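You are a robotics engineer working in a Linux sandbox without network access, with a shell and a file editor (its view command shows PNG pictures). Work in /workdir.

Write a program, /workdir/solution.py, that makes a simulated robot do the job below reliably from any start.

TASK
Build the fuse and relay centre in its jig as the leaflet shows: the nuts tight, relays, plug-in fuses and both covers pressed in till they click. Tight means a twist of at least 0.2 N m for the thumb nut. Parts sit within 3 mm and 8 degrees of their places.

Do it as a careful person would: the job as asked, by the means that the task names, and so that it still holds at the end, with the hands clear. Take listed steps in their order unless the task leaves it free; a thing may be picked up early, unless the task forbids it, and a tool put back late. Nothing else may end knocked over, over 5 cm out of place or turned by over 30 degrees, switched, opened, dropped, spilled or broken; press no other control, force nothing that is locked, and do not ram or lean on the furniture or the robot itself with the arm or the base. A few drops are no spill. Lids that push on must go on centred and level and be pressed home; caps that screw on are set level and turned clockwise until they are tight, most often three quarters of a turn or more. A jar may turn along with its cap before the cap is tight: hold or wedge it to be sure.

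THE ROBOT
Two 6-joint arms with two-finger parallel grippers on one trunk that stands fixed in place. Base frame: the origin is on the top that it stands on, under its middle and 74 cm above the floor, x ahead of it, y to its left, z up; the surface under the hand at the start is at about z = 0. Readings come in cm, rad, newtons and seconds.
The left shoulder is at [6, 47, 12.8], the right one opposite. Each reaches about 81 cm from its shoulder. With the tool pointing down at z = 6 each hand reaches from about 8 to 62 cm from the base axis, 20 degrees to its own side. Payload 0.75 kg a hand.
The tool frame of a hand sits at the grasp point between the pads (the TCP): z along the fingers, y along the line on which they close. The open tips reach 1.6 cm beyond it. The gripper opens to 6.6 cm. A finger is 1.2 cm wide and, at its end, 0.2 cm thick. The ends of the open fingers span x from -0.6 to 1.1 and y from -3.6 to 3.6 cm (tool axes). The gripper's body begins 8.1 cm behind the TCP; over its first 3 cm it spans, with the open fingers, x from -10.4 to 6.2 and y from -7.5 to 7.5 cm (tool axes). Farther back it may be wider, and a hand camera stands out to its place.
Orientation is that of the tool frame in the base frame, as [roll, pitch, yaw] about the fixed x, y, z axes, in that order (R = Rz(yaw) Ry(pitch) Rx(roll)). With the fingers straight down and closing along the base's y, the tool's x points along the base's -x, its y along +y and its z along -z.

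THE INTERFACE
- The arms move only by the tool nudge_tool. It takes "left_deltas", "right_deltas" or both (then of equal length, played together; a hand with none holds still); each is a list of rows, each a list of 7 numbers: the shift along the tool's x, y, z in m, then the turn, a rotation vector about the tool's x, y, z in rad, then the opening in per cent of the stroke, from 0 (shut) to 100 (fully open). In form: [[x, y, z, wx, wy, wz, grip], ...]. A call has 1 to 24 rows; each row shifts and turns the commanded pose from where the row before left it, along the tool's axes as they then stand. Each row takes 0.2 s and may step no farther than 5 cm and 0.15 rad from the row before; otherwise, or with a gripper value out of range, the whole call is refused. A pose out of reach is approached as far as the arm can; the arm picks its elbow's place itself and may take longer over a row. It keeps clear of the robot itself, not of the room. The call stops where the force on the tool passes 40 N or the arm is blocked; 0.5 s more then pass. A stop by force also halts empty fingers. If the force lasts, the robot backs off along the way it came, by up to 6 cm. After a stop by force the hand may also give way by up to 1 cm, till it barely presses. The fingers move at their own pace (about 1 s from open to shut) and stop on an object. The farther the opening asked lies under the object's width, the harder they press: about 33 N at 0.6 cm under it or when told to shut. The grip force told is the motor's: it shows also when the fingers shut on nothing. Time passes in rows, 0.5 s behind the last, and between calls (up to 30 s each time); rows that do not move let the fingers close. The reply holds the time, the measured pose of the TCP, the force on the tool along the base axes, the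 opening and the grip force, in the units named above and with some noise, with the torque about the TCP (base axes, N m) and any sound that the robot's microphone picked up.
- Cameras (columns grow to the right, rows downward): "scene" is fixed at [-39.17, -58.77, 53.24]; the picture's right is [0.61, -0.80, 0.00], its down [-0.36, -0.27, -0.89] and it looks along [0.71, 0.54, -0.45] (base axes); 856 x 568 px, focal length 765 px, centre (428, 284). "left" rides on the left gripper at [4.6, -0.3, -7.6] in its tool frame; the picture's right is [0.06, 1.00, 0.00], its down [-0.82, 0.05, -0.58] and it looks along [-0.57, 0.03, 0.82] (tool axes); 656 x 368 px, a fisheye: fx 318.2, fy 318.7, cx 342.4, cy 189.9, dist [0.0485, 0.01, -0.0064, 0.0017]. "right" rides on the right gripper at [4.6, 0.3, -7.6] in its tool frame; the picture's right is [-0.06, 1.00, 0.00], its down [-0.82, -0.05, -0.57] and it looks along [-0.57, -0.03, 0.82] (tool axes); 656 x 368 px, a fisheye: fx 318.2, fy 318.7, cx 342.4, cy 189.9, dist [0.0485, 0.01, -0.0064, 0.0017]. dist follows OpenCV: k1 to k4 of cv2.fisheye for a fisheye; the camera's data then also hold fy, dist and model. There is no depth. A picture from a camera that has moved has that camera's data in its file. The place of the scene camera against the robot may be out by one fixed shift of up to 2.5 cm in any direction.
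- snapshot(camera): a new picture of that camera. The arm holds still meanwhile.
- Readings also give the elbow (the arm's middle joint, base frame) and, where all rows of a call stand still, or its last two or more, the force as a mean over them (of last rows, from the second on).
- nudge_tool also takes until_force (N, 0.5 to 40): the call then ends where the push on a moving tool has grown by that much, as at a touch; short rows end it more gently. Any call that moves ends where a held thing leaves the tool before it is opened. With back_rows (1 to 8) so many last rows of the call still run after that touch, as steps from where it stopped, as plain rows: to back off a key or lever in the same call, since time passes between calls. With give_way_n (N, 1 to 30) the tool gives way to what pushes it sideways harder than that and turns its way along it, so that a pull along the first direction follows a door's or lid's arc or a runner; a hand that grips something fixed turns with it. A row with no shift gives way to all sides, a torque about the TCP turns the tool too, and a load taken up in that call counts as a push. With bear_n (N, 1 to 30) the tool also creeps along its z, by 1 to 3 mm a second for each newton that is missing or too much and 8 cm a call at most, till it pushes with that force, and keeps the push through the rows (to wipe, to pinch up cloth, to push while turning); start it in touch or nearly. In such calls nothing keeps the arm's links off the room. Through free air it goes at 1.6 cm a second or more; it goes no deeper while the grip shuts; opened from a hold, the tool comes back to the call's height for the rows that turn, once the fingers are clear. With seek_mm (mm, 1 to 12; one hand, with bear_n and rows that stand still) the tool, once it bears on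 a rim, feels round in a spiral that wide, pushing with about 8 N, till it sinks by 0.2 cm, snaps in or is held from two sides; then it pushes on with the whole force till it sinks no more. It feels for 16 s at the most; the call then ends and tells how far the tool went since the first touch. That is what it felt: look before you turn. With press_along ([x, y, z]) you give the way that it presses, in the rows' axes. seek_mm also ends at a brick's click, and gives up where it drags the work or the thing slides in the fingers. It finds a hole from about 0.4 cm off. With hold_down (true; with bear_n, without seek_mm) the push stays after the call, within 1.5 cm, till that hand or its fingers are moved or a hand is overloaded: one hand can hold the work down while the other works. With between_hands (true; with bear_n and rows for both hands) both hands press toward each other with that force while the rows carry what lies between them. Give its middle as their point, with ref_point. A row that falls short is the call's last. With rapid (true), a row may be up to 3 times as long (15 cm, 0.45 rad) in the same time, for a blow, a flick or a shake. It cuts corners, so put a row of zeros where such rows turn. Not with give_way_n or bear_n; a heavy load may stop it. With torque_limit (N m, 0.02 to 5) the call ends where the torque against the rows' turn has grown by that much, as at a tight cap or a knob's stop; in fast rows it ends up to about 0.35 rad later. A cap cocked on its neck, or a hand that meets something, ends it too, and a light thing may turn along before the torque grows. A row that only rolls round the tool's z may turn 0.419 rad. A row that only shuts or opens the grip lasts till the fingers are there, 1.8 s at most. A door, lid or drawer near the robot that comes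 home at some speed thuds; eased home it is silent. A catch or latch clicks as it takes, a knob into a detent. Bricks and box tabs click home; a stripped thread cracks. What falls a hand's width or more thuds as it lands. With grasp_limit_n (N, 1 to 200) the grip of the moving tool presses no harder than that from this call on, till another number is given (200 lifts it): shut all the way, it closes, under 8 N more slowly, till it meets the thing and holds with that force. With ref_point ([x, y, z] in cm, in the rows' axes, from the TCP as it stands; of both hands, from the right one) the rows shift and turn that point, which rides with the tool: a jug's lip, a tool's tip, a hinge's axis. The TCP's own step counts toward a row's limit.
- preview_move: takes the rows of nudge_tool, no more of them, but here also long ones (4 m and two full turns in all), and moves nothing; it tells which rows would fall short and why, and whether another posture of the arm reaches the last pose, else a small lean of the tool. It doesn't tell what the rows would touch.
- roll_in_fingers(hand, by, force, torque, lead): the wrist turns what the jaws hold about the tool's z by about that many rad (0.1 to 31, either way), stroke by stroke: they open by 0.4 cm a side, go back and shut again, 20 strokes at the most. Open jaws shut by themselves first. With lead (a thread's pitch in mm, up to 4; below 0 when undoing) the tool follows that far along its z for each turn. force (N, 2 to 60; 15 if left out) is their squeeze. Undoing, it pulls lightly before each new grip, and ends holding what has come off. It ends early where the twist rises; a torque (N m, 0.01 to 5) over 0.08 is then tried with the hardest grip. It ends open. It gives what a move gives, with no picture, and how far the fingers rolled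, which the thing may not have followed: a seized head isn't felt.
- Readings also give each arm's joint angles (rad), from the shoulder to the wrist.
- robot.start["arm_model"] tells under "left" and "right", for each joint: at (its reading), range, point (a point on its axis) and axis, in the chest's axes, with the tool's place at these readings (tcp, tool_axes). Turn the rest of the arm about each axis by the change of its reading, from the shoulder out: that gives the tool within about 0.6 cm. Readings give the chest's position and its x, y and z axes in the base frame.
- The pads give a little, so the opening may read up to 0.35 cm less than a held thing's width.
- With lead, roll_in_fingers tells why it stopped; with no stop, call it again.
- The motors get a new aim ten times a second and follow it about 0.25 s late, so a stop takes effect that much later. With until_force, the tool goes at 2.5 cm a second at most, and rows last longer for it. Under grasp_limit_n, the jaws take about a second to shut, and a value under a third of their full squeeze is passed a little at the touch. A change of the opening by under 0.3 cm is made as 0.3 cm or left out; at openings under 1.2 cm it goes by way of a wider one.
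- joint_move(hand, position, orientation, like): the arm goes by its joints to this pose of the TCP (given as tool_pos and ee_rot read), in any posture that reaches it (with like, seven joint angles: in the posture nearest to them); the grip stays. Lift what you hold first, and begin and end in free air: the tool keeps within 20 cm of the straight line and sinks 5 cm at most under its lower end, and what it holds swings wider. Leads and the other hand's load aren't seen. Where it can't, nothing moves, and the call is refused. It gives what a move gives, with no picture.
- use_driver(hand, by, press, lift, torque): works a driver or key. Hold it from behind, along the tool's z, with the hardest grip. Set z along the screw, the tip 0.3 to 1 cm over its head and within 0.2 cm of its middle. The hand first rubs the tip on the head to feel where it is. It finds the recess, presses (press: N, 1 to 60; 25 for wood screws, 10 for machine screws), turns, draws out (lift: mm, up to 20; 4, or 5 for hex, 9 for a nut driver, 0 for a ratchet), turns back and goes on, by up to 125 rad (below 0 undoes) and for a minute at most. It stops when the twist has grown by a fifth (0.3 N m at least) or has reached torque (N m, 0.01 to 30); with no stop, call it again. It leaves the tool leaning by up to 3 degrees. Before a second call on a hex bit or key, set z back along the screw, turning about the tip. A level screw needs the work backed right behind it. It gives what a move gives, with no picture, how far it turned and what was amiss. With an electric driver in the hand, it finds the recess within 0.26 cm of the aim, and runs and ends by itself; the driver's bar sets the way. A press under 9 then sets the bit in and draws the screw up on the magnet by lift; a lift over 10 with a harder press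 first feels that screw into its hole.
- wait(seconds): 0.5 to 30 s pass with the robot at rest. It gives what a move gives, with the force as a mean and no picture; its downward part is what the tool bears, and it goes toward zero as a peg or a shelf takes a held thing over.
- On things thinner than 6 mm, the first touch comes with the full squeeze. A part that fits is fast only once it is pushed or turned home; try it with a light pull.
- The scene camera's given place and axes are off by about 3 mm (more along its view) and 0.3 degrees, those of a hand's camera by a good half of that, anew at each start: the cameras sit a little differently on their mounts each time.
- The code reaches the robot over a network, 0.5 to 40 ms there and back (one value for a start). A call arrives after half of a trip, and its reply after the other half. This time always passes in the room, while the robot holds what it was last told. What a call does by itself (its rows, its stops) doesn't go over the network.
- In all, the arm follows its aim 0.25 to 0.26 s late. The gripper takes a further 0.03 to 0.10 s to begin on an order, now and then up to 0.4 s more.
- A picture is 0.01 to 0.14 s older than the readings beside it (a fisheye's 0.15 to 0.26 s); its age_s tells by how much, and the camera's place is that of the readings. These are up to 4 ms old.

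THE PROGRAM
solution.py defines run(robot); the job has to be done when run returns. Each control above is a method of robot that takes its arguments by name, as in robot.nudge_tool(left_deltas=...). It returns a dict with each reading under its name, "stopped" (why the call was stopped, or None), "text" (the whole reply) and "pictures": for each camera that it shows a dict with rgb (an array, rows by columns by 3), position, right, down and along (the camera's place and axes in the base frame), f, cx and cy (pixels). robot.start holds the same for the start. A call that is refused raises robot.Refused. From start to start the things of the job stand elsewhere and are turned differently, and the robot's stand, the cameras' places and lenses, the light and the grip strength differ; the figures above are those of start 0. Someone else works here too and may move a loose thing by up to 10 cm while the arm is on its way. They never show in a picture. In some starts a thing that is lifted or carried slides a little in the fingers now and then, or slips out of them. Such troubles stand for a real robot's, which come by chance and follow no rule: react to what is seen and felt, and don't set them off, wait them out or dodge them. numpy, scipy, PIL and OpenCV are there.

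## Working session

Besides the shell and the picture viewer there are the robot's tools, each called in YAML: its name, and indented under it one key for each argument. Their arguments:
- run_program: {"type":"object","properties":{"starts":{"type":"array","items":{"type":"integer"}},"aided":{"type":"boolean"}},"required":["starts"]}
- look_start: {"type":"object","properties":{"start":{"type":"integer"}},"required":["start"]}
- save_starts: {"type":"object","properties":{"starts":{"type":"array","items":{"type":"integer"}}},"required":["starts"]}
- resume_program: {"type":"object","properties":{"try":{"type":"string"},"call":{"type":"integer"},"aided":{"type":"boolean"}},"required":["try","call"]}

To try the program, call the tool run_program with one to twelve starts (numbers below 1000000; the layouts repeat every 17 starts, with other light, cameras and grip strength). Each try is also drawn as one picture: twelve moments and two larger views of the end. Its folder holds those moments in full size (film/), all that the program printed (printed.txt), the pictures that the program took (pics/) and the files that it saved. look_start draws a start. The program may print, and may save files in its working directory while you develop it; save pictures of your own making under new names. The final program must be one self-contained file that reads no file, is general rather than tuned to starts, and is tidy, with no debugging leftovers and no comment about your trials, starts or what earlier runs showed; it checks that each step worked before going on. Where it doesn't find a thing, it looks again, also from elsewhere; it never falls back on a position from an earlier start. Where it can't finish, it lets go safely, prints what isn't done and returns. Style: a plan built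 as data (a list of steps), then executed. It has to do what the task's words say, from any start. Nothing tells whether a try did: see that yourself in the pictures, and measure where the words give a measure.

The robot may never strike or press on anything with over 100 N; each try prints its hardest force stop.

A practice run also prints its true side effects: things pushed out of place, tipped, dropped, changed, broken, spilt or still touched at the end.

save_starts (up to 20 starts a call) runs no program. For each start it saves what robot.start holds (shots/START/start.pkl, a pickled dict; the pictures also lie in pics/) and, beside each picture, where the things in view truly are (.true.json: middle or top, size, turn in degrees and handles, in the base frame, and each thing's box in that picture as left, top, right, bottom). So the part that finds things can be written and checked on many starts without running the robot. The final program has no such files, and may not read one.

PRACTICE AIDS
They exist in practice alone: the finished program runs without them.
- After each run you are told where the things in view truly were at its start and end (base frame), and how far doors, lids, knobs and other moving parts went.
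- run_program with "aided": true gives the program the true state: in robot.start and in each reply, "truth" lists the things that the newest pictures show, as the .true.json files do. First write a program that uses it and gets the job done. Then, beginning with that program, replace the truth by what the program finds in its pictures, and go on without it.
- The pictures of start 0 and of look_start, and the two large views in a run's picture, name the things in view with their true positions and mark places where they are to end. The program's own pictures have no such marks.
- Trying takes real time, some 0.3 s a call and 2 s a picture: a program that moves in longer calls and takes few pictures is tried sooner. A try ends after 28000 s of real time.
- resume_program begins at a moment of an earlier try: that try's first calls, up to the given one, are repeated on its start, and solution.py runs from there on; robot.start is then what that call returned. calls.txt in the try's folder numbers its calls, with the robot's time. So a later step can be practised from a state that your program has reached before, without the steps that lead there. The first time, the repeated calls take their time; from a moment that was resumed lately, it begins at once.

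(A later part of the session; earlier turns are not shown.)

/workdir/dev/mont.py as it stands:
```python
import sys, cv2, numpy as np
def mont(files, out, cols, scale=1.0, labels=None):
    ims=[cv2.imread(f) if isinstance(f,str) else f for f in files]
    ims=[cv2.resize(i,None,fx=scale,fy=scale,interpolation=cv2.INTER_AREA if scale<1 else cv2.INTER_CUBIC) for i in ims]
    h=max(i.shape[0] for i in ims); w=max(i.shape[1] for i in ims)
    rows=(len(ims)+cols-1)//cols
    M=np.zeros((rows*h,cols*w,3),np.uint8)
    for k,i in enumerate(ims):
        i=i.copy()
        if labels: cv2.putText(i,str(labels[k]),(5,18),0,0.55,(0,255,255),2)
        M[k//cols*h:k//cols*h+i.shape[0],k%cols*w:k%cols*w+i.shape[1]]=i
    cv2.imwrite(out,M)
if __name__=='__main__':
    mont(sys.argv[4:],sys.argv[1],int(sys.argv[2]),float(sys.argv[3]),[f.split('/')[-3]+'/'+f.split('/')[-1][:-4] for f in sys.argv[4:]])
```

View /workdir/tmp/a.png

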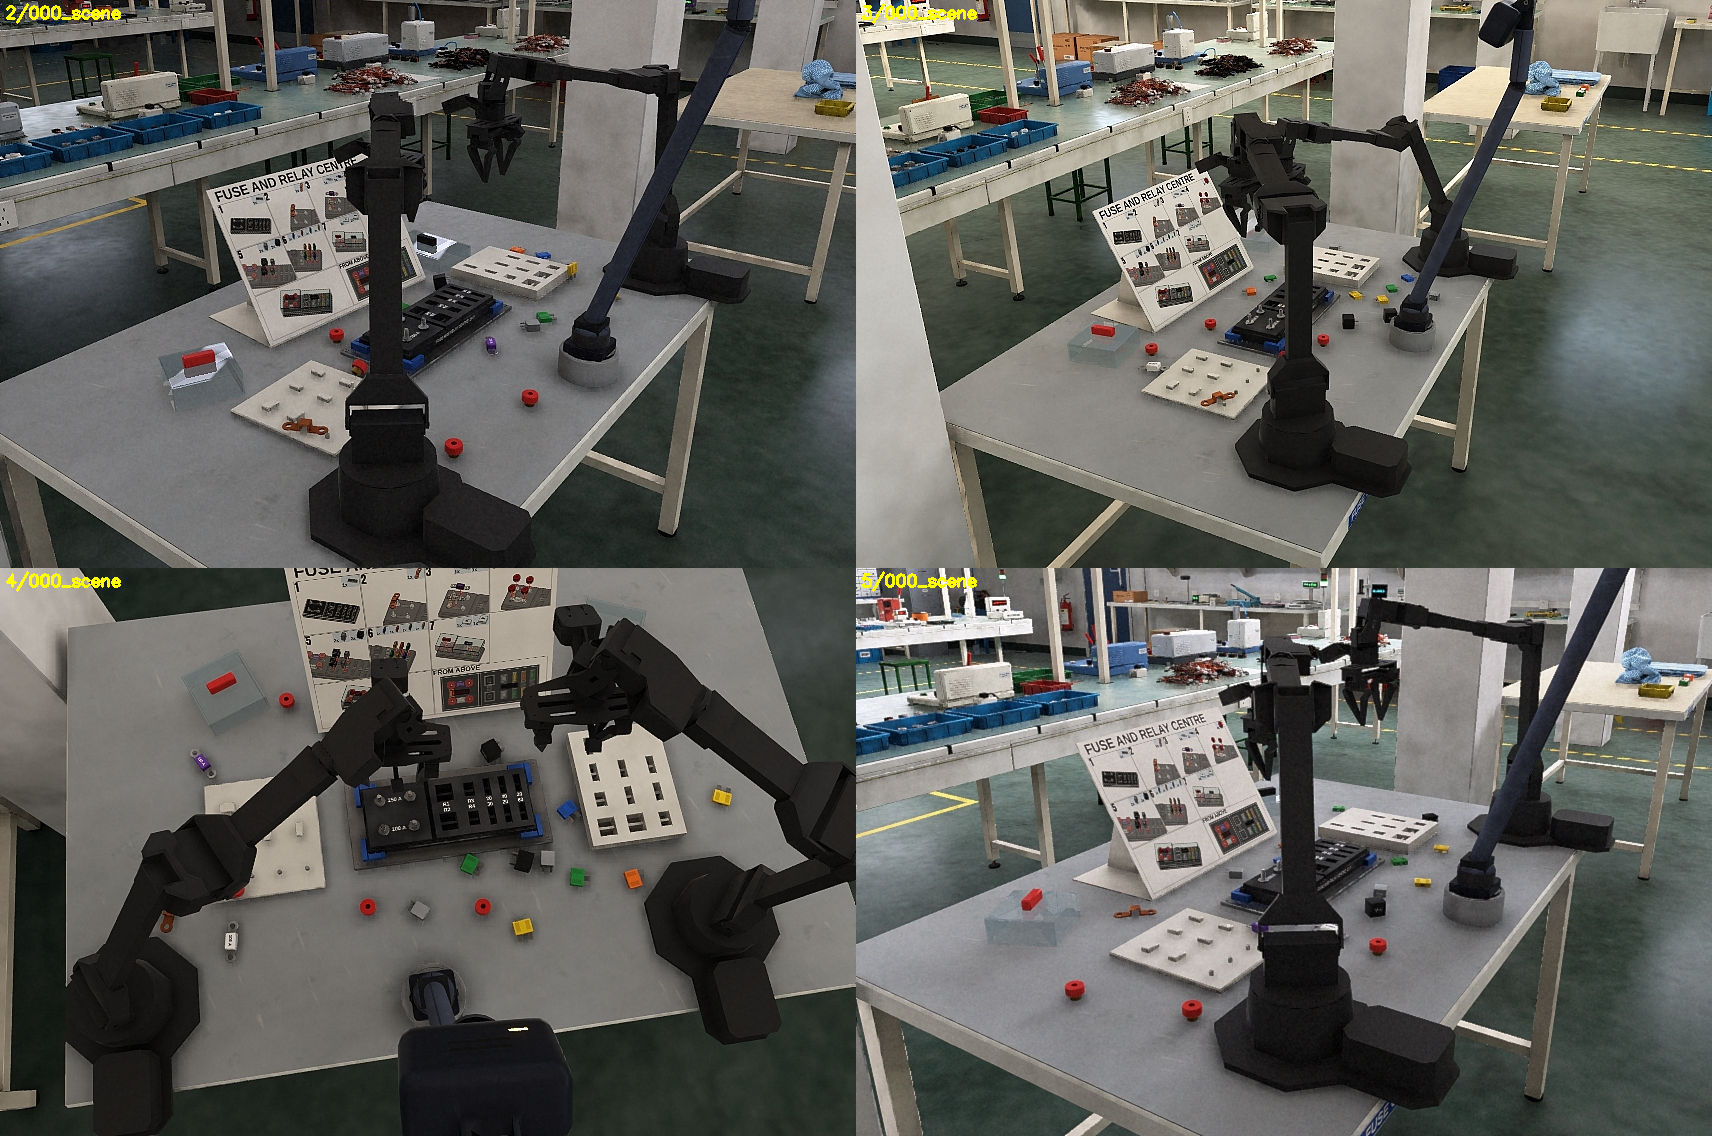

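View /workdir/tmp/b.png

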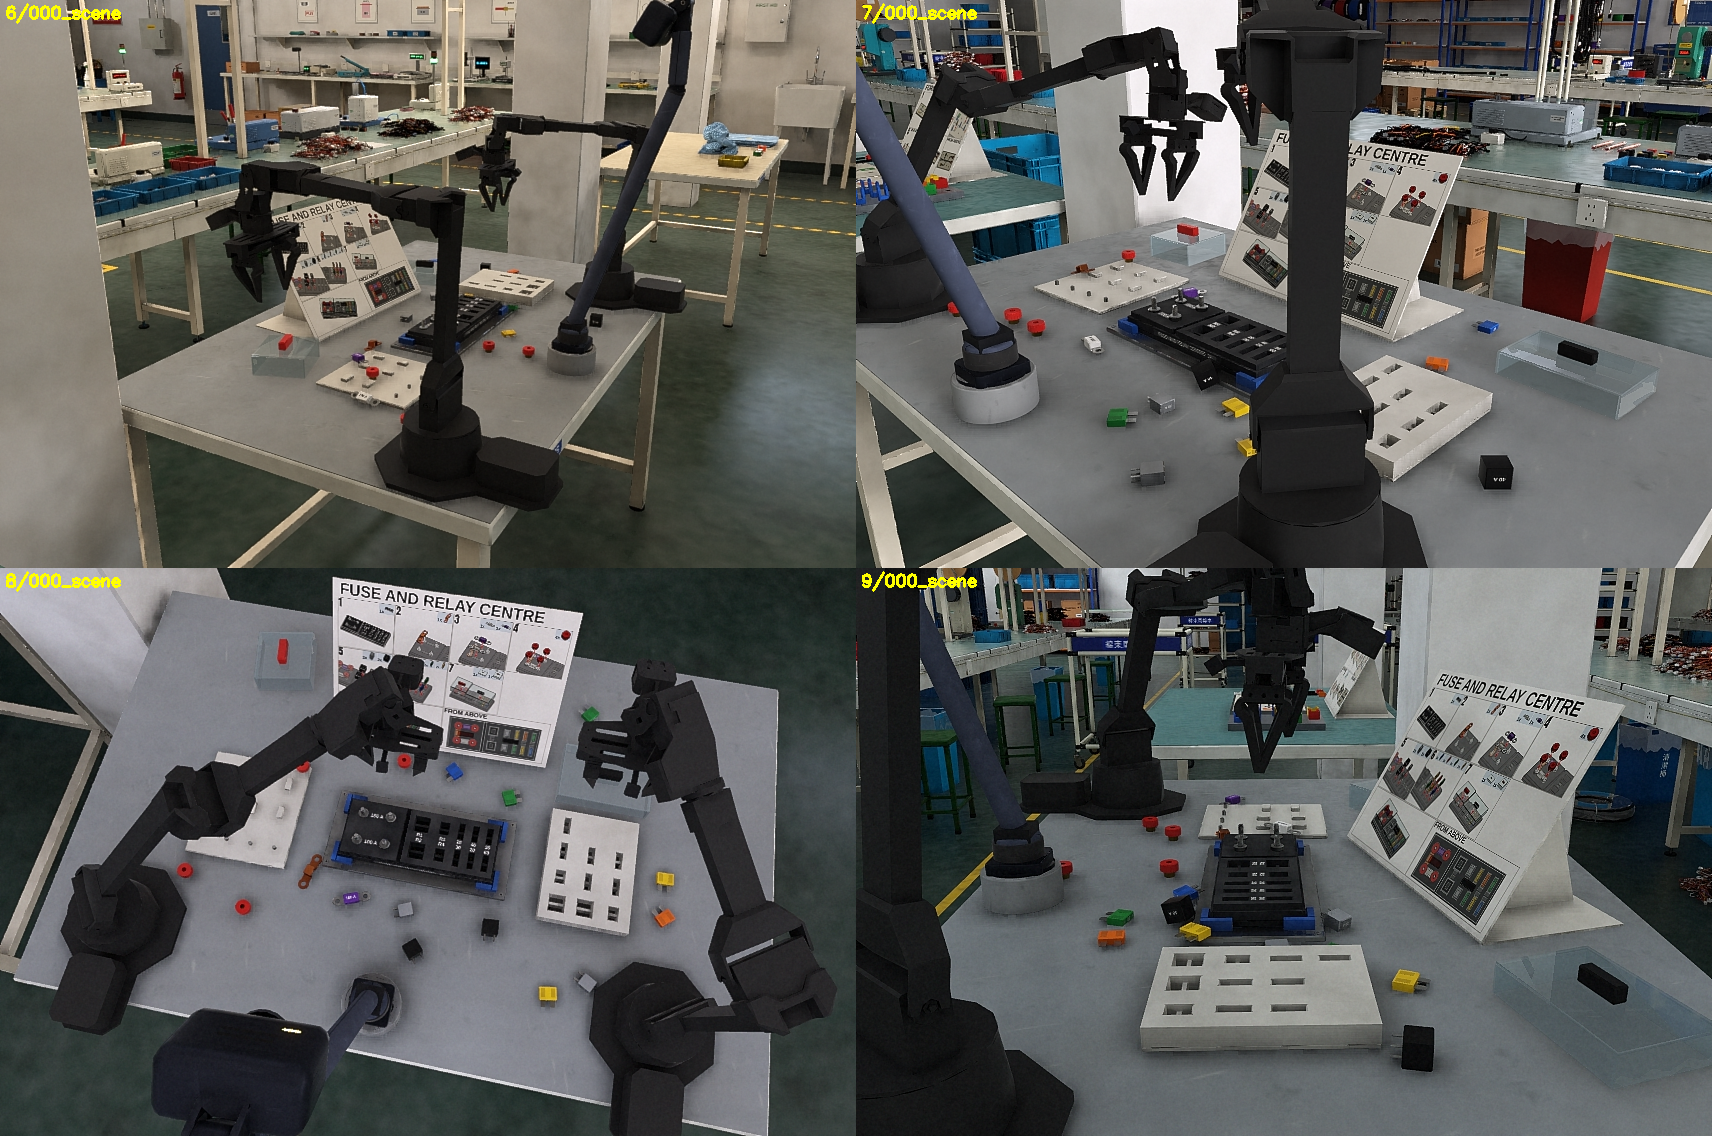

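View /workdir/tmp/c.png

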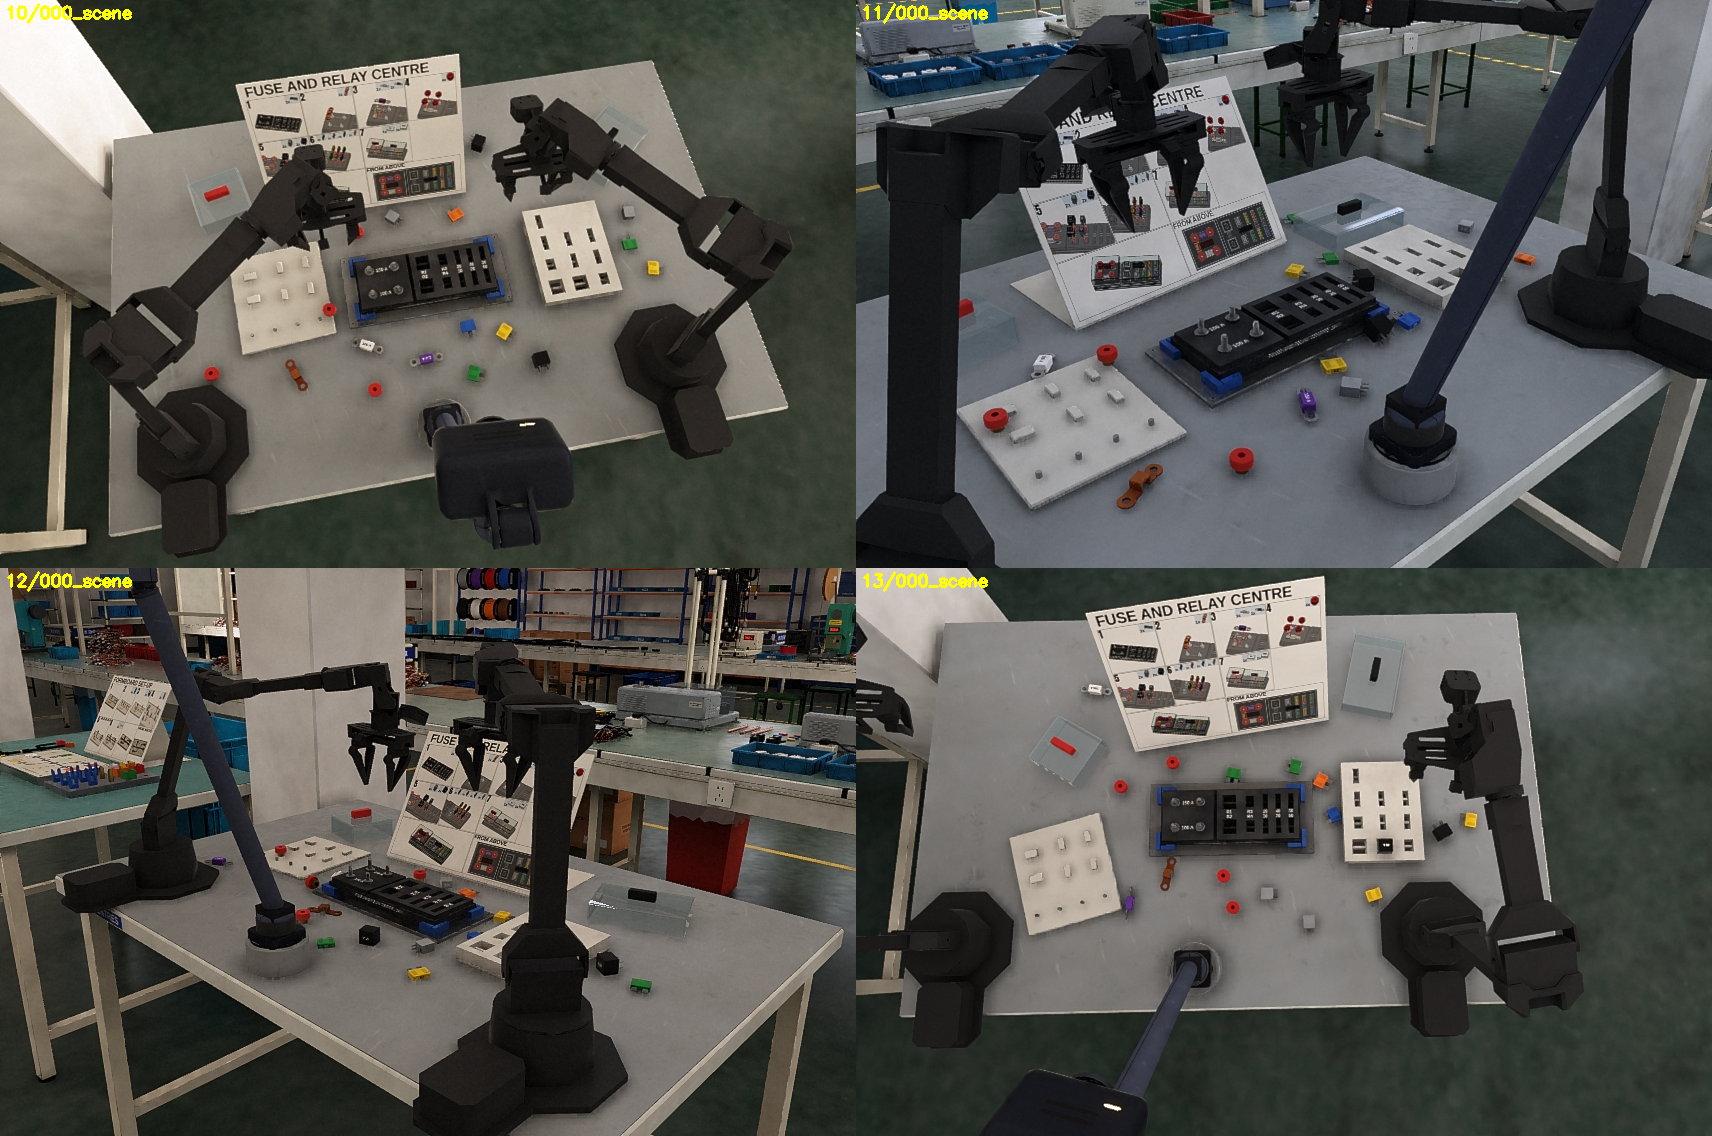

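```bash
cd /workdir; cat > solution.py <<'E'
def run(robot):
    print(robot.start.get("truth"))
    print([a for a in dir(robot) if not a.startswith('_')])
    r=robot.snapshot(camera="left")
    print(r["text"]); print(r.keys())
    r=robot.nudge_tool(left_deltas=[[0,0,0.01,0,0,0,100]])
    print(r["text"]); print(r.keys(), r["pictures"].keys())
    r=robot.preview_move(left_deltas=[[0,0,0.01,0,0,0,100],[1,0,0,0,0,0,100]])
    print(r)
E
python3 -c "
import json,glob
for s in range(17):
    T={}
    for f in glob.glob(f'shots/{s}/pics/*.true.json'):
        for t in json.load(open(f))['things']:
            T[(t['name'],tuple(t.get('centre',t.get('top',[]))))]=t
    print(s,len(T),' | '.join(f\"{k[0][:7]} {k[1][0]:.0f},{k[1][1]:.0f},{k[1][2]} t{t['tilt']}\" for k,t in sorted(T.items())))
"
```

```text
0 16 copper  37,43,2.0 t17 | micro r 9,-4,0.8 t90 | micro r 21,-6,0.8 t90 | plug-in 5,-22,0.5 t90 | plug-in 16,-5,0.5 t90 | plug-in 35,-18,0.5 t90 | plug-in 41,0,0.5 t90 | plug-in 43,6,0.5 t90 | plug-in 44,-12,0.5 t90 | power r 18,-15,1.3 t90 | power r 40,-13,1.5 t62 | strip f 18,19,0.7 t0 | strip f 43,19,0.7 t0 | thumb n 10,26,1.1 t0 | thumb n 34,49,1.1 t0 | thumb n 41,32,1.9 t0
1 16 copper  21,14,1.3 t10 | micro r 12,-12,0.8 t90 | micro r 40,-6,1.1 t65 | plug-in 8,-28,0.5 t90 | plug-in 12,-18,0.5 t90 | plug-in 16,-28,0.5 t90 | plug-in 33,-51,0.5 t90 | plug-in 38,-25,1.0 t90 | plug-in 42,-50,0.5 t90 | power r 30,-25,1.8 t112 | power r 43,-17,1.3 t90 | strip f 20,32,1.5 t0 | strip f 31,40,0.7 t0 | thumb n 19,0,1.1 t0 | thumb n 37,13,1.2 t61 | thumb n 42,9,1.1 t0
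2 16 copper  26,41,1.5 t0 | micro r 16,-8,0.8 t90 | micro r 24,-40,0.8 t90 | plug-in 9,-30,0.5 t90 | plug-in 15,-14,0.5 t90 | plug-in 20,-35,1.7 t9 | plug-in 31,-43,0.5 t90 | plug-in 37,-42,0.5 t90 | plug-in 41,-1,0.5 t90 | power r 8,-21,1.3 t90 | power r 40,-14,1.8 t102 | strip f 18,2,0.7 t0 | strip f 26,29,1.5 t0 | thumb n 3,15,1.1 t0 | thumb n 31,23,1.2 t61 | thumb n 42,17,1.1 t0
3 16 copper  26,40,1.5 t0 | micro r 2,-23,0.8 t90 | micro r 36,-42,0.8 t90 | plug-in 11,-32,0.5 t90 | plug-in 12,-24,0.5 t90 | plug-in 13,-16,0.5 t90 | plug-in 19,-16,0.5 t90 | plug-in 43,-15,0.5 t90 | plug-in 44,-6,0.5 t90 | power r 8,-8,1.3 t90 | power r 15,-0,1.3 t90 | strip f 18,30,0.7 t0 | strip f 44,35,0.8 t6 | thumb n 17,10,1.1 t0 | thumb n 22,21,1.2 t61 | thumb n 43,15,1.1 t0
4 16 copper  20,41,0.7 t0 | micro r 14,0,0.8 t90 | micro r 19,-22,0.8 t90 | plug-in 9,-16,0.5 t90 | plug-in 14,-36,0.5 t90 | plug-in 16,-27,0.5 t90 | plug-in 21,-10,0.5 t90 | plug-in 27,-55,0.5 t90 | plug-in 28,-28,0.5 t90 | power r 20,-18,1.3 t90 | power r 41,-17,1.3 t90 | strip f 14,31,0.7 t0 | strip f 46,34,0.7 t0 | thumb n 16,8,1.1 t0 | thumb n 22,29,1.9 t0 | thumb n 56,18,1.1 t0
5 16 copper  48,31,0.7 t0 | micro r 17,0,0.8 t90 | micro r 44,8,0.8 t90 | plug-in 12,-8,0.5 t90 | plug-in 16,-25,0.5 t90 | plug-in 21,-15,0.5 t90 | plug-in 39,-2,1.0 t103 | plug-in 44,-10,0.5 t90 | plug-in 47,-40,0.5 t90 | power r 14,8,1.3 t90 | power r 24,-40,1.3 t90 | strip f 17,20,0.7 t0 | strip f 26,26,1.7 t8 | thumb n 7,22,1.1 t0 | thumb n 20,51,1.1 t0 | thumb n 37,55,1.1 t0
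6 16 copper  41,12,1.2 t9 | micro r 43,-6,0.8 t90 | micro r 45,-23,0.8 t90 | plug-in 18,-9,0.5 t90 | plug-in 23,-25,0.9 t88 | plug-in 29,-25,1.0 t97 | plug-in 35,-53,0.5 t90 | plug-in 37,-27,0.5 t90 | plug-in 60,-51,0.5 t90 | power r 2,-26,1.3 t90 | power r 43,-51,1.3 t90 | strip f 29,35,1.0 t31 | strip f 39,21,1.6 t7 | thumb n 10,-0,1.1 t0 | thumb n 18,1,1.1 t0 | thumb n 32,27,1.9 t0
7 16 copper  34,35,1.8 t17 | micro r 3,-27,0.8 t90 | micro r 14,-15,0.8 t90 | plug-in 8,-15,0.5 t90 | plug-in 15,-30,0.5 t90 | plug-in 17,-39,0.5 t90 | plug-in 19,-23,0.5 t90 | plug-in 47,-34,0.5 t90 | plug-in 65,-32,0.5 t90 | power r 22,-15,1.8 t94 | power r 28,-53,1.3 t90 | strip f 18,6,0.7 t0 | strip f 42,13,0.7 t0 | thumb n 10,33,1.1 t0 | thumb n 14,24,1.1 t0 | thumb n 45,35,1.9 t0
8 16 copper  21,17,0.7 t0 | micro r 11,-35,0.8 t90 | micro r 17,-2,0.8 t90 | plug-in 7,-29,0.5 t90 | plug-in 26,-47,0.5 t90 | plug-in 32,-47,0.5 t90 | plug-in 43,-17,0.5 t90 | plug-in 46,-5,0.5 t90 | plug-in 64,-29,0.5 t90 | power r 10,-5,1.3 t90 | power r 17,-17,1.3 t90 | strip f 18,8,0.7 t0 | strip f 50,24,0.7 t0 | thumb n 12,26,1.1 t0 | thumb n 17,39,1.1 t0 | thumb n 41,23,1.9 t0
9 16 copper  25,23,1.5 t0 | micro r 32,-17,0.8 t90 | micro r 40,-9,1.0 t98 | plug-in 13,-7,0.5 t90 | plug-in 14,-14,0.5 t90 | plug-in 22,0,0.7 t100 | plug-in 23,-14,1.3 t90 | plug-in 39,-18,0.5 t90 | plug-in 46,-25,0.5 t90 | power r 21,-7,1.7 t90 | power r 44,-38,1.3 t90 | strip f 25,48,0.7 t0 | strip f 34,26,1.6 t6 | thumb n 12,31,1.1 t0 | thumb n 17,25,1.1 t0 | thumb n 18,8,1.1 t0
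10 16 copper  15,27,0.7 t0 | micro r 38,-48,0.8 t90 | micro r 46,2,0.8 t90 | plug-in 9,-8,0.5 t90 | plug-in 16,-16,0.5 t90 | plug-in 18,-9,0.5 t90 | plug-in 24,-50,0.5 t90 | plug-in 31,-46,0.5 t90 | plug-in 45,-11,0.5 t90 | power r 9,-21,1.3 t90 | power r 61,-19,1.3 t90 | strip f 14,1,0.7 t0 | strip f 19,12,0.7 t0 | thumb n 9,12,1.1 t0 | thumb n 18,42,1.1 t0 | thumb n 27,18,1.9 t0
11 16 copper  17,24,0.7 t0 | micro r 14,-6,0.8 t90 | micro r 37,-57,0.8 t90 | plug-in 20,-8,0.5 t90 | plug-in 22,-23,0.7 t99 | plug-in 23,-54,0.5 t90 | plug-in 43,-22,0.5 t90 | plug-in 44,-28,0.5 t90 | plug-in 60,-34,0.5 t90 | power r 21,-17,1.5 t66 | power r 33,-26,1.3 t91 | strip f 16,1,0.7 t0 | strip f 44,22,0.8 t6 | thumb n 12,14,1.1 t0 | thumb n 27,42,1.1 t0 | thumb n 35,32,1.9 t0
12 16 copper  18,11,0.7 t0 | micro r 19,-14,0.8 t90 | micro r 44,4,0.8 t90 | plug-in 10,0,0.5 t90 | plug-in 13,-19,0.5 t90 | plug-in 29,-18,0.5 t90 | plug-in 32,-47,0.5 t90 | plug-in 39,-16,0.5 t90 | plug-in 44,-3,0.5 t90 | power r 16,-5,1.3 t90 | power r 34,-40,1.3 t90 | strip f 20,48,0.7 t0 | strip f 31,22,1.1 t24 | thumb n 13,10,1.1 t0 | thumb n 25,22,1.3 t90 | thumb n 42,9,1.1 t0
13 16 copper  19,6,0.7 t0 | micro r 8,-22,0.8 t90 | micro r 15,-15,0.8 t90 | plug-in 13,-36,0.5 t90 | plug-in 29,-56,0.5 t90 | plug-in 31,-28,0.5 t90 | plug-in 38,-26,0.5 t90 | plug-in 40,-7,0.7 t98 | plug-in 42,-20,0.5 t90 | power r 23,-38,2.7 t2 | power r 27,-50,1.3 t90 | strip f 13,13,0.9 t93 | strip f 60,23,0.7 t0 | thumb n 12,-7,1.1 t0 | thumb n 38,16,1.1 t0 | thumb n 43,5,1.1 t0
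14 16 copper  23,24,0.7 t0 | micro r 5,-9,0.8 t90 | micro r 16,-9,0.8 t90 | plug-in 7,-26,0.5 t90 | plug-in 13,12,0.5 t90 | plug-in 16,-1,0.5 t90 | plug-in 26,-46,0.5 t90 | plug-in 43,-14,0.5 t90 | plug-in 44,-7,0.5 t90 | power r 6,-15,1.3 t90 | power r 32,-16,1.3 t90 | strip f 14,32,0.7 t0 | strip f 45,45,0.7 t0 | thumb n 30,48,1.1 t0 | thumb n 38,21,1.1 t0 | thumb n 44,23,1.1 t0
15 16 copper  44,16,0.7 t0 | micro r 14,-35,0.8 t90 | micro r 33,-44,0.8 t90 | plug-in 15,-22,0.5 t90 | plug-in 22,-1,0.9 t85 | plug-in 27,-51,0.5 t90 | plug-in 40,-3,0.5 t90 | plug-in 42,-48,0.5 t90 | plug-in 42,-16,0.5 t90 | power r 11,-16,1.3 t90 | power r 16,-15,1.3 t90 | strip f 19,40,0.7 t0 | strip f 43,38,1.5 t0 | thumb n 13,3,1.1 t0 | thumb n 14,15,1.1 t0 | thumb n 44,26,1.3 t90
16 16 copper  18,34,0.7 t0 | micro r 15,7,0.8 t90 | micro r 17,17,0.8 t90 | plug-in 12,-21,0.5 t90 | plug-in 14,-29,0.5 t90 | plug-in 17,-5,0.5 t90 | plug-in 20,-11,0.5 t90 | plug-in 20,5,0.5 t90 | plug-in 28,-11,0.5 t90 | power r 30,-35,1.3 t90 | power r 42,0,1.3 t90 | strip f 40,34,1.5 t0 | strip f 40,22,0.7 t0 | thumb n 21,54,1.1 t0 | thumb n 44,6,1.1 t0 | thumb n 45,22,1.1 t0
```

run_program:
  starts: [0]
  aided: true

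```text
start 0: the program ran to its end; ended at 1 s after 3 calls; force stops 0; side effects: none; picture: runs/003_start0/film.png
truly, at the start (base frame, cm): copper busbar middle [37.4, 42.6, 2.0], turned -53.0 degrees; strip fuse middle [18.1, 18.9, 0.7], turned -57.0 degrees; strip fuse middle [43.0, 19.3, 0.7], turned 100.0 degrees; power relay middle [40.2, -13.2, 1.5], turned 21.0 degrees; power relay middle [17.6, -14.7, 1.3], turned -61.0 degrees; micro relay middle [20.9, -5.7, 0.8], turned -111.0 degrees; micro relay middle [9.3, -3.5, 0.8], turned 91.0 degrees; plug-in fuse middle [44.0, -12.0, 0.5], turned 33.0 degrees; plug-in fuse middle [42.6, 6.3, 0.5], turned 58.0 degrees; plug-in fuse middle [40.8, 0.0, 0.5], turned -20.0 degrees; plug-in fuse middle [15.9, -5.3, 0.5], turned -105.0 degrees; plug-in fuse middle [4.8, -21.7, 0.5], turned -119.0 degrees; plug-in fuse middle [35.1, -18.1, 0.5], turned -27.0 degrees; thumb nut middle [41.4, 31.9, 1.9], turned 162.0 degrees; thumb nut middle [33.9, 48.7, 1.1], turned -123.0 degrees; thumb nut middle [9.7, 25.7, 1.1], turned -129.0 degrees
truly, at the end (base frame, cm): copper busbar middle [37.4, 42.6, 2.0], turned -53.0 degrees; strip fuse middle [18.1, 18.9, 0.7], turned -57.0 degrees; strip fuse middle [43.0, 19.3, 0.7], turned 100.0 degrees; power relay middle [40.2, -13.2, 1.5], turned 21.0 degrees; power relay middle [17.6, -14.7, 1.3], turned -61.0 degrees; micro relay middle [20.9, -5.7, 0.8], turned -111.0 degrees; micro relay middle [9.3, -3.5, 0.8], turned 91.0 degrees; plug-in fuse middle [44.0, -12.0, 0.5], turned 33.0 degrees; plug-in fuse middle [42.6, 6.3, 0.5], turned 58.0 degrees; plug-in fuse middle [40.8, 0.0, 0.5], turned -20.0 degrees; plug-in fuse middle [15.9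, -5.3, 0.5], turned -105.0 degrees; plug-in fuse middle [4.8, -21.7, 0.5], turned -119.0 degrees; plug-in fuse middle [35.1, -18.1, 0.5], turned -27.0 degrees; thumb nut middle [41.4, 31.9, 1.9], turned 162.0 degrees; thumb nut middle [33.9, 48.7, 1.1], turned -123.0 degrees; thumb nut middle [9.7, 25.7, 1.1], turned -129.0 degrees
ition', 'chest axes', 'truth', 'pictures']) dict_keys([])
{'stopped': None, 'text': 'left hand would fall short: row 2 (row 2: the arm is stretched; short by 19.1 cm and 0.0 rad; no clear posture reaches the last pose from here)', 'left hand would fall short': 'row 2 (row 2: the arm is stretched; short by 19.1 cm and 0.0 rad; no clear posture reaches the last pose from here)', 'truth': [{'name': 'copper busbar', 'centre': [37.4, 42.6, 2.0], 'size': [2.0, 7.2, 1.4], 'yaw': -53.0, 'tilt': 17, 'foot_top_z': [0.5, 3.5]}, {'name': 'strip fuse', 'centre': [18.1, 18.9, 0.7], 'size': [6.9, 1.8, 1.4], 'yaw': -57.0, 'tilt': 0, 'foot_top_z': [0.0, 1.4]}, {'name': 'strip fuse', 'centre': [43.0, 19.3, 0.7], 'size': [6.9, 1.8, 1.4], 'yaw': 100.0, 'tilt': 0, 'foot_top_z': [0.0, 1.4]}, {'name': 'power relay', 'centre': [40.2, -13.2, 1.5], 'size': [2.6, 2.8, 3.6], 'yaw': 21.0, 'tilt': 62, 'foot_top_z': [-0.5, 3.5]}, {'name': 'power relay', 'centre': [17.6, -14.7, 1.3], 'size': [2.6, 2.8, 3.6], 'yaw': -61.0, 'tilt': 90, 'foot_top_z': [0.0, 2.6]}, {'name': 'micro relay', 'centre': [20.9, -5.7, 0.8], 'size': [1.5, 2.2, 3.5], 'yaw': -111.0, 'tilt': 90, 'foot_top_z': [0.0, 1.5]}, {'name': 'micro relay', 'centre': [9.3, -3.5, 0.8], 'size': [1.5, 2.2, 3.5], 'yaw': 91.0, 'tilt': 90, 'foot_top_z': [0.0, 1.5]}, {'name': 'plug-in fuse', 'centre': [44.0, -12.0, 0.5], 'size': [0.9, 2.9, 3.4], 'yaw': 33.0, 'tilt': 90, 'foot_top_z': [0.0, 0.9]}, {'name': 'plug-in fuse', 'centre':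 [42.6, 6.3, 0.5], 'size': [0.9, 2.9, 3.4], 'yaw': 58.0, 'tilt': 90, 'foot_top_z': [0.0, 0.9]}, {'name': 'plug-in fuse', 'centre': [40.8, 0.0, 0.5], 'size': [0.9, 2.9, 3.4], 'yaw': -20.0, 'tilt': 90, 'foot_top_z': [0.0, 0.9]}, {'name': 'plug-in fuse', 'centre': [15.9, -5.3, 0.5], 'size': [0.9, 2.9, 3.4], 'yaw': -105.0, 'tilt': 90, 'foot_top_z': [0.0, 0.9]}, {'name': 'plug-in fuse', 'centre': [4.8, -21.7, 0.5], 'size': [0.9, 2.9, 3.4], 'yaw': -119.0, 'tilt': 90, 'foot_top_z': [0.0, 0.9]}, {'name': 'plug-in fuse', 'centre': [35.1, -18.1, 0.5], 'size': [0.9, 2.9, 3.4], 'yaw': -27.0, 'tilt': 90, 'foot_top_z': [0.0, 0.9]}, {'name': 'thumb nut', 'centre': [41.4, 31.9, 1.9], 'size': [2.6, 2.6, 2.1], 'yaw': 162.0, 'tilt': 0, 'foot_top_z': [0.8, 2.9]}, {'name': 'thumb nut', 'centre': [33.9, 48.7, 1.1], 'size': [2.6, 2.6, 2.1], 'yaw': -123.0, 'tilt': 0, 'foot_top_z': [0.0, 2.1]}, {'name': 'thumb nut', 'centre': [9.7, 25.7, 1.1], 'size': [2.6, 2.6, 2.1], 'yaw': -129.0, 'tilt': 0, 'foot_top_z': [0.0, 2.1]}], 'pictures': {}}
```

```bash
cd /workdir; ls -R runs/003_start0; cut -c1-600 runs/003_start0/printed.txt; cat runs/003_start0/calls.txt | cut -c1-300; pip list 2>/dev/null; which gcc g++ cc
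```

```text
runs/003_start0:
calls.txt
film
film.png
pics
printed.txt
solution.py

runs/003_start0/film:
00_0s.png
01_0s.png
02_0s.png
03_0s.png
04_0s.png
05_0s.png
06_1s.png
07_1s.png
08_1s.png
09_1s.png
10_1s.png
11_1s.png

runs/003_start0/pics:
000_left.json
000_left.png
000_right.json
000_right.png
000_scene.json
000_scene.png
001_left.json
001_left.png
[{'name': 'copper busbar', 'centre': [37.4, 42.6, 2.0], 'size': [2.0, 7.2, 1.4], 'yaw': -53.0, 'tilt': 17, 'foot_top_z': [0.5, 3.5]}, {'name': 'strip fuse', 'centre': [18.1, 18.9, 0.7], 'size': [6.9, 1.8, 1.4], 'yaw': -57.0, 'tilt': 0, 'foot_top_z': [0.0, 1.4]}, {'name': 'strip fuse', 'centre': [43.0, 19.3, 0.7], 'size': [6.9, 1.8, 1.4], 'yaw': 100.0, 'tilt': 0, 'foot_top_z': [0.0, 1.4]}, {'name': 'power relay', 'centre': [40.2, -13.2, 1.5], 'size': [2.6, 2.8, 3.6], 'yaw': 21.0, 'tilt': 62, 'foot_top_z': [-0.5, 3.5]}, {'name': 'power relay', 'centre': [17.6, -14.7, 1.3], 'size': [2.6, 2.8, 3.6
['Refused', 'start']
taken
dict_keys(['stopped', 'text', 'taken', 'truth', 'pictures'])
time: 0.8
left_tool_pos: [37.23, 26.67, 21.91]
left_ee_rot: [3.136, -0.006, 3.142]
left_ft_force: [3.0, -2.1, 2.4]
left_ft_torque: [0.06, 0.18, -0.01]
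left_grip_width: 6.6
left_gripper_force: 0.2
left_joint angles: [0.578, 0.049, 0.0, 1.541, 0.0, 1.559, 0.576]
left_elbow: [12.18, 43.01, 42.51]
right_tool_pos: [33.96, -10.01, 22.55]
right_ee_rot: [-3.133, -0.007, -3.14]
right_ft_force: [3.0, 3.8, 2.4]
right_ft_torque: [-0.15, 0.11, 0.0]
right_grip_width: 6.6
right_gripper_force: 0.0
right_joint angles: [0.923, 0.389, 0.0, 1.04, 0.0, 1.723, 0.922]
right_elbow: [16.2, -33.53, 38.3]
left joints allow a turn about the tool's z of: [3.491, -2.443]
chest position: [-0.0, 0.01, 12.79]
chest axes: [[1.0, 0.0, 0.0], [0.0, 1.0, 0.0], [0.0, 0.0, 1.0]]
dict_keys(['stopped', 'text', 'time', 'left_tool_pos', 'left_ee_rot', 'left_ft_force', 'left_ft_torque', 'left_grip_width', 'left_gripper_force', 'left_joint angles', 'left_elbow', 'right_tool_pos', 'right_ee_rot', 'right_ft_force', 'right_ft_torque', 'right_grip_width', 'right_gripper_force', 'right_joint angles', 'right_elbow', "left joints allow a turn about the tool's z of", 'chest position', 'chest axes', 'truth', 'pictures']) dict_keys([])
{'stopped': None, 'text': 'left hand would fall short: row 2 (row 2: the arm is stretched; short by 19.1 cm and 0.0 rad; no clear posture reaches the last pose from here)', 'left hand would fall short': 'row 2 (row 2: the arm is stretched; short by 19.1 cm and 0.0 rad; no clear posture reaches the last pose from here)', 'truth': [{'name': 'copper busbar', 'centre': [37.4, 42.6, 2.0], 'size': [2.0, 7.2, 1.4], 'yaw': -53.0, 'tilt': 17, 'foot_top_z': [0.5, 3.5]}, {'name': 'strip fuse', 'centre': [18.1, 18.9, 0.7], 'size': [6.9, 1.8, 1.4], 'yaw': -57.0, 'tilt': 0, 'foot_top_z': [0.0, 1.4]}, {'name
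1 0.0 s snapshot
2 0.8 s nudge_tool
3 0.8 s preview_movewhich: no gcc in (/usr/local/sbin:/usr/local/bin:/usr/sbin:/usr/bin:/sbin:/bin)
which: no g++ in (/usr/local/sbin:/usr/local/bin:/usr/sbin:/usr/bin:/sbin:/bin)
which: no cc in (/usr/local/sbin:/usr/local/bin:/usr/sbin:/usr/bin:/sbin:/bin)
```

View /workdir/runs/003_start0/film.png

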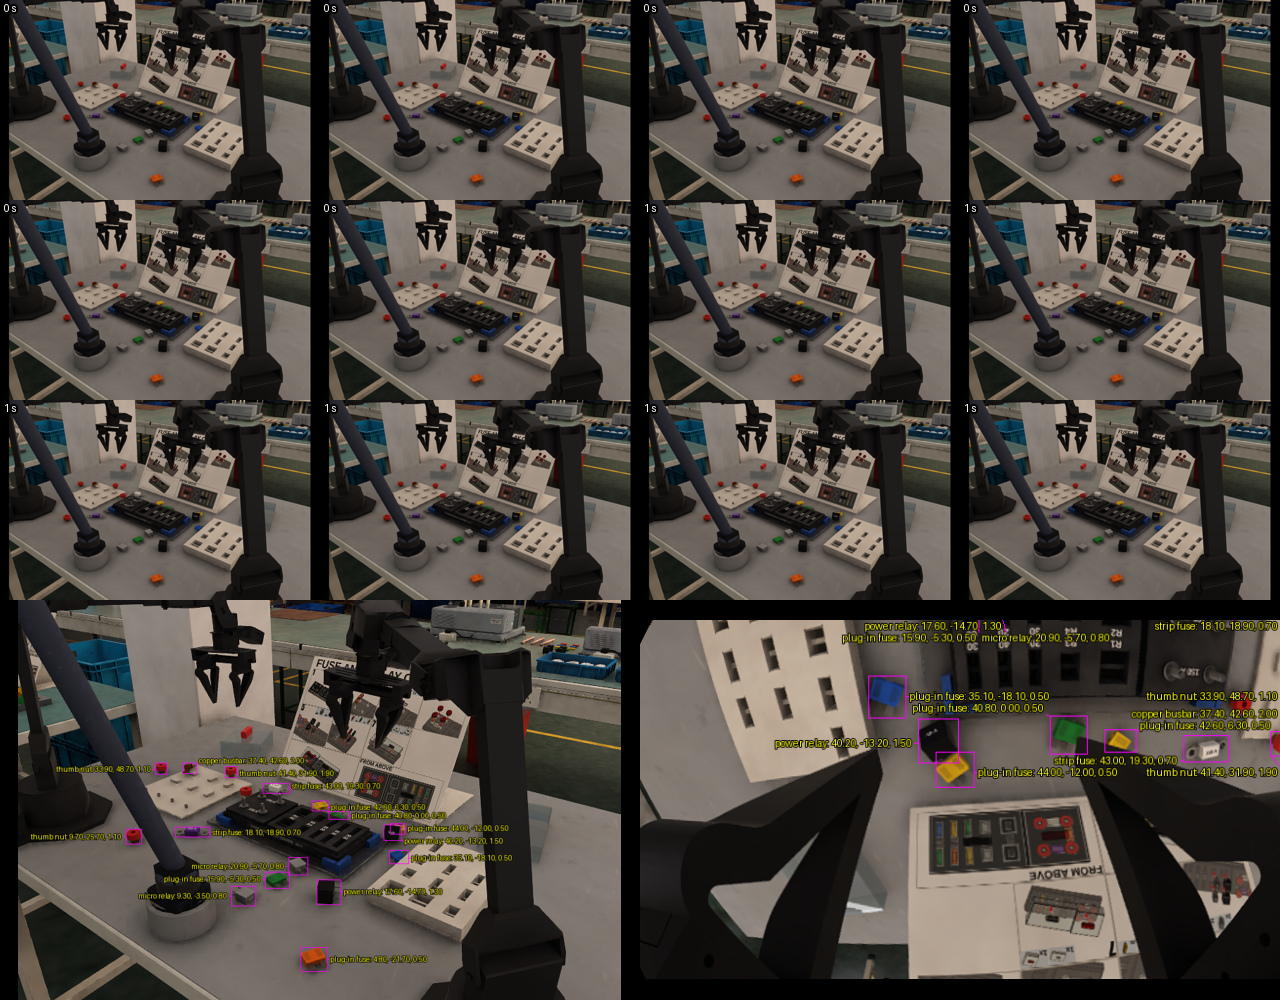

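```bash
cd /workdir; mkdir -p src
cat > solution.py <<'E'
import numpy as np, pickle, time, os
from scipy.spatial.transform import Rotation as Ro
def Rdown(yaw=0,tilt=0):
    return (Ro.from_euler('z',yaw,degrees=True)*Ro.from_euler('y',-tilt,degrees=True)).as_matrix()@np.diag([-1.,1,-1])
def run(robot):
    log=[]
    print(os.getcwd(), os.cpu_count())
    def go(h,p,R,snap=True):
        t=time.time()
        try:
            r=robot.joint_move(hand=h,position=list(map(float,p)),orientation=Ro.from_matrix(R).as_euler('xyz').tolist())
        except robot.Refused as e:
            print('refused',p,e); return
        Rm=Ro.from_euler('xyz',r[h+'_ee_rot']).as_matrix()
        print(h,p,r[h+'_tool_pos'],np.degrees(Ro.from_matrix(Rm@R.T).as_rotvec()).round(2),r['time'],r['stopped'],r[h+'_ft_force'],round(time.time()-t,2))
        if snap:
            s=robot.snapshot(camera=h); log.append((h,r,s))
    go('right',[30,-35,20],Rdown(),False)
    for y in (14,2,-9):
        go('left',[42,y,15],Rdown(0,20))
        go('left',[46,y,27],Rdown(0,20))
    go('left',[37,12,12],Rdown(0,-20))
    go('left',[33,12,9],Rdown(0,0))
    go('left',[31,12,10],Rdown(-90,0))
    go('left',[36,33,14],Rdown(0,-20))
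    go('right',[35,0,16],Rdown(0,-20))
    go('right',[33,-3,8],Rdown(0,-20))
    go('right',[31,-2,8],Rdown(90,0))
    go('right',[30,-25,10],Rdown(0,-20))
    go('right',[20,-8,6],Rdown(0,0))
    go('right',[19,-4,6],Rdown(90,0))
    for i in range(4):
        r=robot.nudge_tool(right_deltas=[[0,0,0,0,0,0,100]]); print('still',r['right_tool_pos'],r['right_ee_rot'],r['right_ft_force'])
    for d in ([1,0,0],[-1,0,0],[0,1,0],[0,-1,0],[0,0,-1],[0,0,1]):
        for i in range(6):
            r=robot.nudge_tool(right_deltas=[[d[0]*.001,d[1]*.001,d[2]*.001,0,0,0,100]]); print(d,r['right_tool_pos'],r['right_ee_rot'],r['right_ft_force'],r['right_joint angles'])
    r=robot.nudge_tool(right_deltas=[[0,0,0,0,0,0,0]]); print(r['text'])
    log.append(('right',r,robot.snapshot(camera='right')))
    pickle.dump(log,open('log.pkl','wb'))
E
```

```text
(no output)
```

run_program:
  starts: [0]
  aided: true

```text
start 0: the program ran to its end; ended at 51 s after 71 calls; force stops 0; side effects: none; picture: runs/004_start0/film.png
truly, at the start (base frame, cm): copper busbar middle [37.4, 42.6, 2.0], turned -53.0 degrees; strip fuse middle [18.1, 18.9, 0.7], turned -57.0 degrees; strip fuse middle [43.0, 19.3, 0.7], turned 100.0 degrees; power relay middle [40.2, -13.2, 1.5], turned 21.0 degrees; power relay middle [17.6, -14.7, 1.3], turned -61.0 degrees; micro relay middle [20.9, -5.7, 0.8], turned -111.0 degrees; micro relay middle [9.3, -3.5, 0.8], turned 91.0 degrees; plug-in fuse middle [44.0, -12.0, 0.5], turned 33.0 degrees; plug-in fuse middle [42.6, 6.3, 0.5], turned 58.0 degrees; plug-in fuse middle [40.8, 0.0, 0.5], turned -20.0 degrees; plug-in fuse middle [15.9, -5.3, 0.5], turned -105.0 degrees; plug-in fuse middle [4.8, -21.7, 0.5], turned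 -119.0 degrees; plug-in fuse middle [35.1, -18.1, 0.5], turned -27.0 degrees; thumb nut middle [41.4, 31.9, 1.9], turned 162.0 degrees; thumb nut middle [33.9, 48.7, 1.1], turned -123.0 degrees; thumb nut middle [9.7, 25.7, 1.1], turned -129.0 degrees
truly, at the end (base frame, cm): copper busbar middle [37.4, 42.6, 2.0], turned -53.0 degrees; strip fuse middle [18.1, 18.9, 0.7], turned -57.0 degrees; strip fuse middle [43.0, 19.3, 0.7], turned 100.0 degrees; power relay middle [40.2, -13.2, 1.5], turned 21.0 degrees; power relay middle [17.6, -14.7, 1.3], turned -61.0 degrees; micro relay middle [20.9, -5.7, 0.8], turned -111.0 degrees; micro relay middle [9.3, -3.5, 0.8], turned 91.0 degrees; plug-in fuse middle [44.0, -12.0, 0.5], turned 33.0 degrees; plug-in fuse middle [42.6, 6.3, 0.5], turned 58.0 degrees; plug-in fuse middle [40.8, 0.0, 0.5], turned -20.0 degrees; plug-in fuse middle [15.9, -5.3, 0.5], turned -105.0 degrees; plug-in fuse middle [4.8, -21.7, 0.5], turned -119.0 degrees; plug-in fuse middle [35.1, -18.1, 0.5], turned -27.0 degrees; thumb nut middle [41.4, 31.9, 1.9], turned 162.0 degrees; thumb nut middle [33.9, 48.7, 1.1], turned -123.0 degrees; thumb nut middle [9.7, 25.7, 1.1], turned -129.0 degrees
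-1.574] [-1.7, -5.1, -0.7] [1.281, 0.417, 0.0, 1.581, 0.002, 1.161, -0.288]
[0, -1, 0] [18.82, -4.33, 5.39] [3.135, -0.016, -1.574] [-1.3, -3.0, 1.1] [1.278, 0.417, 0.0, 1.581, 0.002, 1.161, -0.291]
[0, 0, -1] [18.83, -4.32, 5.4] [3.135, -0.016, -1.574] [-2.1, -5.3, 0.2] [1.278, 0.417, 0.0, 1.581, 0.002, 1.161, -0.291]
[0, 0, -1] [18.84, -4.35, 5.4] [3.135, -0.018, -1.574] [-2.3, -3.2, -0.7] [1.278, 0.417, 0.0, 1.58, 0.002, 1.162, -0.291]
[0, 0, -1] [18.84, -4.4, 5.41] [3.135, -0.019, -1.574] [-0.7, -2.7, -0.9] [1.278, 0.419, 0.0, 1.58, 0.002, 1.166, -0.291]
[0, 0, -1] [18.83, -4.47, 5.43] [3.133, -0.025, -1.574] [-1.0, -5.8, -1.9] [1.278, 0.419, 0.0, 1.578, 0.002, 1.173, -0.291]
[0, 0, -1] [18.83, -4.47, 5.45] [3.133, -0.025, -1.574] [-1.9, -5.0, -1.9] [1.278, 0.419, 0.0, 1.578, 0.002, 1.173, -0.291]
[0, 0, -1] [18.84, -4.48, 5.51] [3.131, -0.027, -1.574] [-1.6, -5.7, -2.2] [1.278, 0.419, 0.0, 1.576, 0.002, 1.176, -0.291]
[0, 0, 1] [18.84, -4.47, 5.53] [3.131, -0.027, -1.574] [-1.2, -3.6, -0.8] [1.278, 0.419, 0.0, 1.576, 0.002, 1.176, -0.291]
[0, 0, 1] [18.85, -4.45, 5.54] [3.133, -0.027, -1.574] [-1.9, -4.8, 0.4] [1.278, 0.419, 0.0, 1.574, 0.002, 1.176, -0.291]
[0, 0, 1] [18.86, -4.4, 5.54] [3.133, -0.024, -1.574] [-1.7, -4.7, 0.0] [1.278, 0.419, 0.0, 1.574, 0.002, 1.175, -0.291]
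[0, 0, 1] [18.89, -4.34, 5.53] [3.133, -0.021, -1.574] [-0.9, -1.8, -0.4] [1.278, 0.419, 0.0, 1.574, 0.002, 1.173, -0.291]
[0, 0, 1] [18.9, -4.29, 5.53] [3.135, -0.018, -1.574] [-1.5, -2.2, 0.4] [1.278, 0.419, 0.0, 1.574, 0.002, 1.169, -0.291]
[0, 0, 1] [18.92, -4.29, 5.54] [3.135, -0.018, -1.574] [-0.6, -0.2, 1.8] [1.278, 0.419, 0.0, 1.574, 0.002, 1.169, -0.291]
time: 50.9
left_tool_pos: [35.92, 33.05, 13.19]
left_ee_rot: [3.131, -0.372, -3.138]
left_ft_force: [0.5, -0.2, -0.6]
left_mean force: [1.44, -0.49, -0.73]
left_ft_torque: [0.04, 0.0, 0.0]
left_grip_width: 6.6
left_gripper_force: 0.0
left_joint angles: [0.363, 0.182, 0.0, 1.709, 0.12, 1.604, 0.347]
left_elbow: [16.6, 43.02, 41.2]
right_tool_pos: [18.95, -4.25, 5.48]
right_ee_rot: [3.138, -0.015, -1.572]
right_ft_force: [0.7, 2.3, 1.6]
right_mean force: [0.49, 0.33, 1.63]
right_ft_torque: [-0.14, 0.13, -0.01]
right_grip_width: 0.0
right_gripper_force: 24.0
right_joint angles: [1.278, 0.419, 0.0, 1.574, -0.002, 1.164, -0.291]
right_elbow: [11.1, -30.09, 37.8]
right joints allow a turn about the tool's z of: [3.316, -2.618]
chest position: [-0.0, 0.01, 12.79]
chest axes: [[1.0, 0.0, 0.0], [0.0, 1.0, 0.0], [0.0, 0.0, 1.0]]
```

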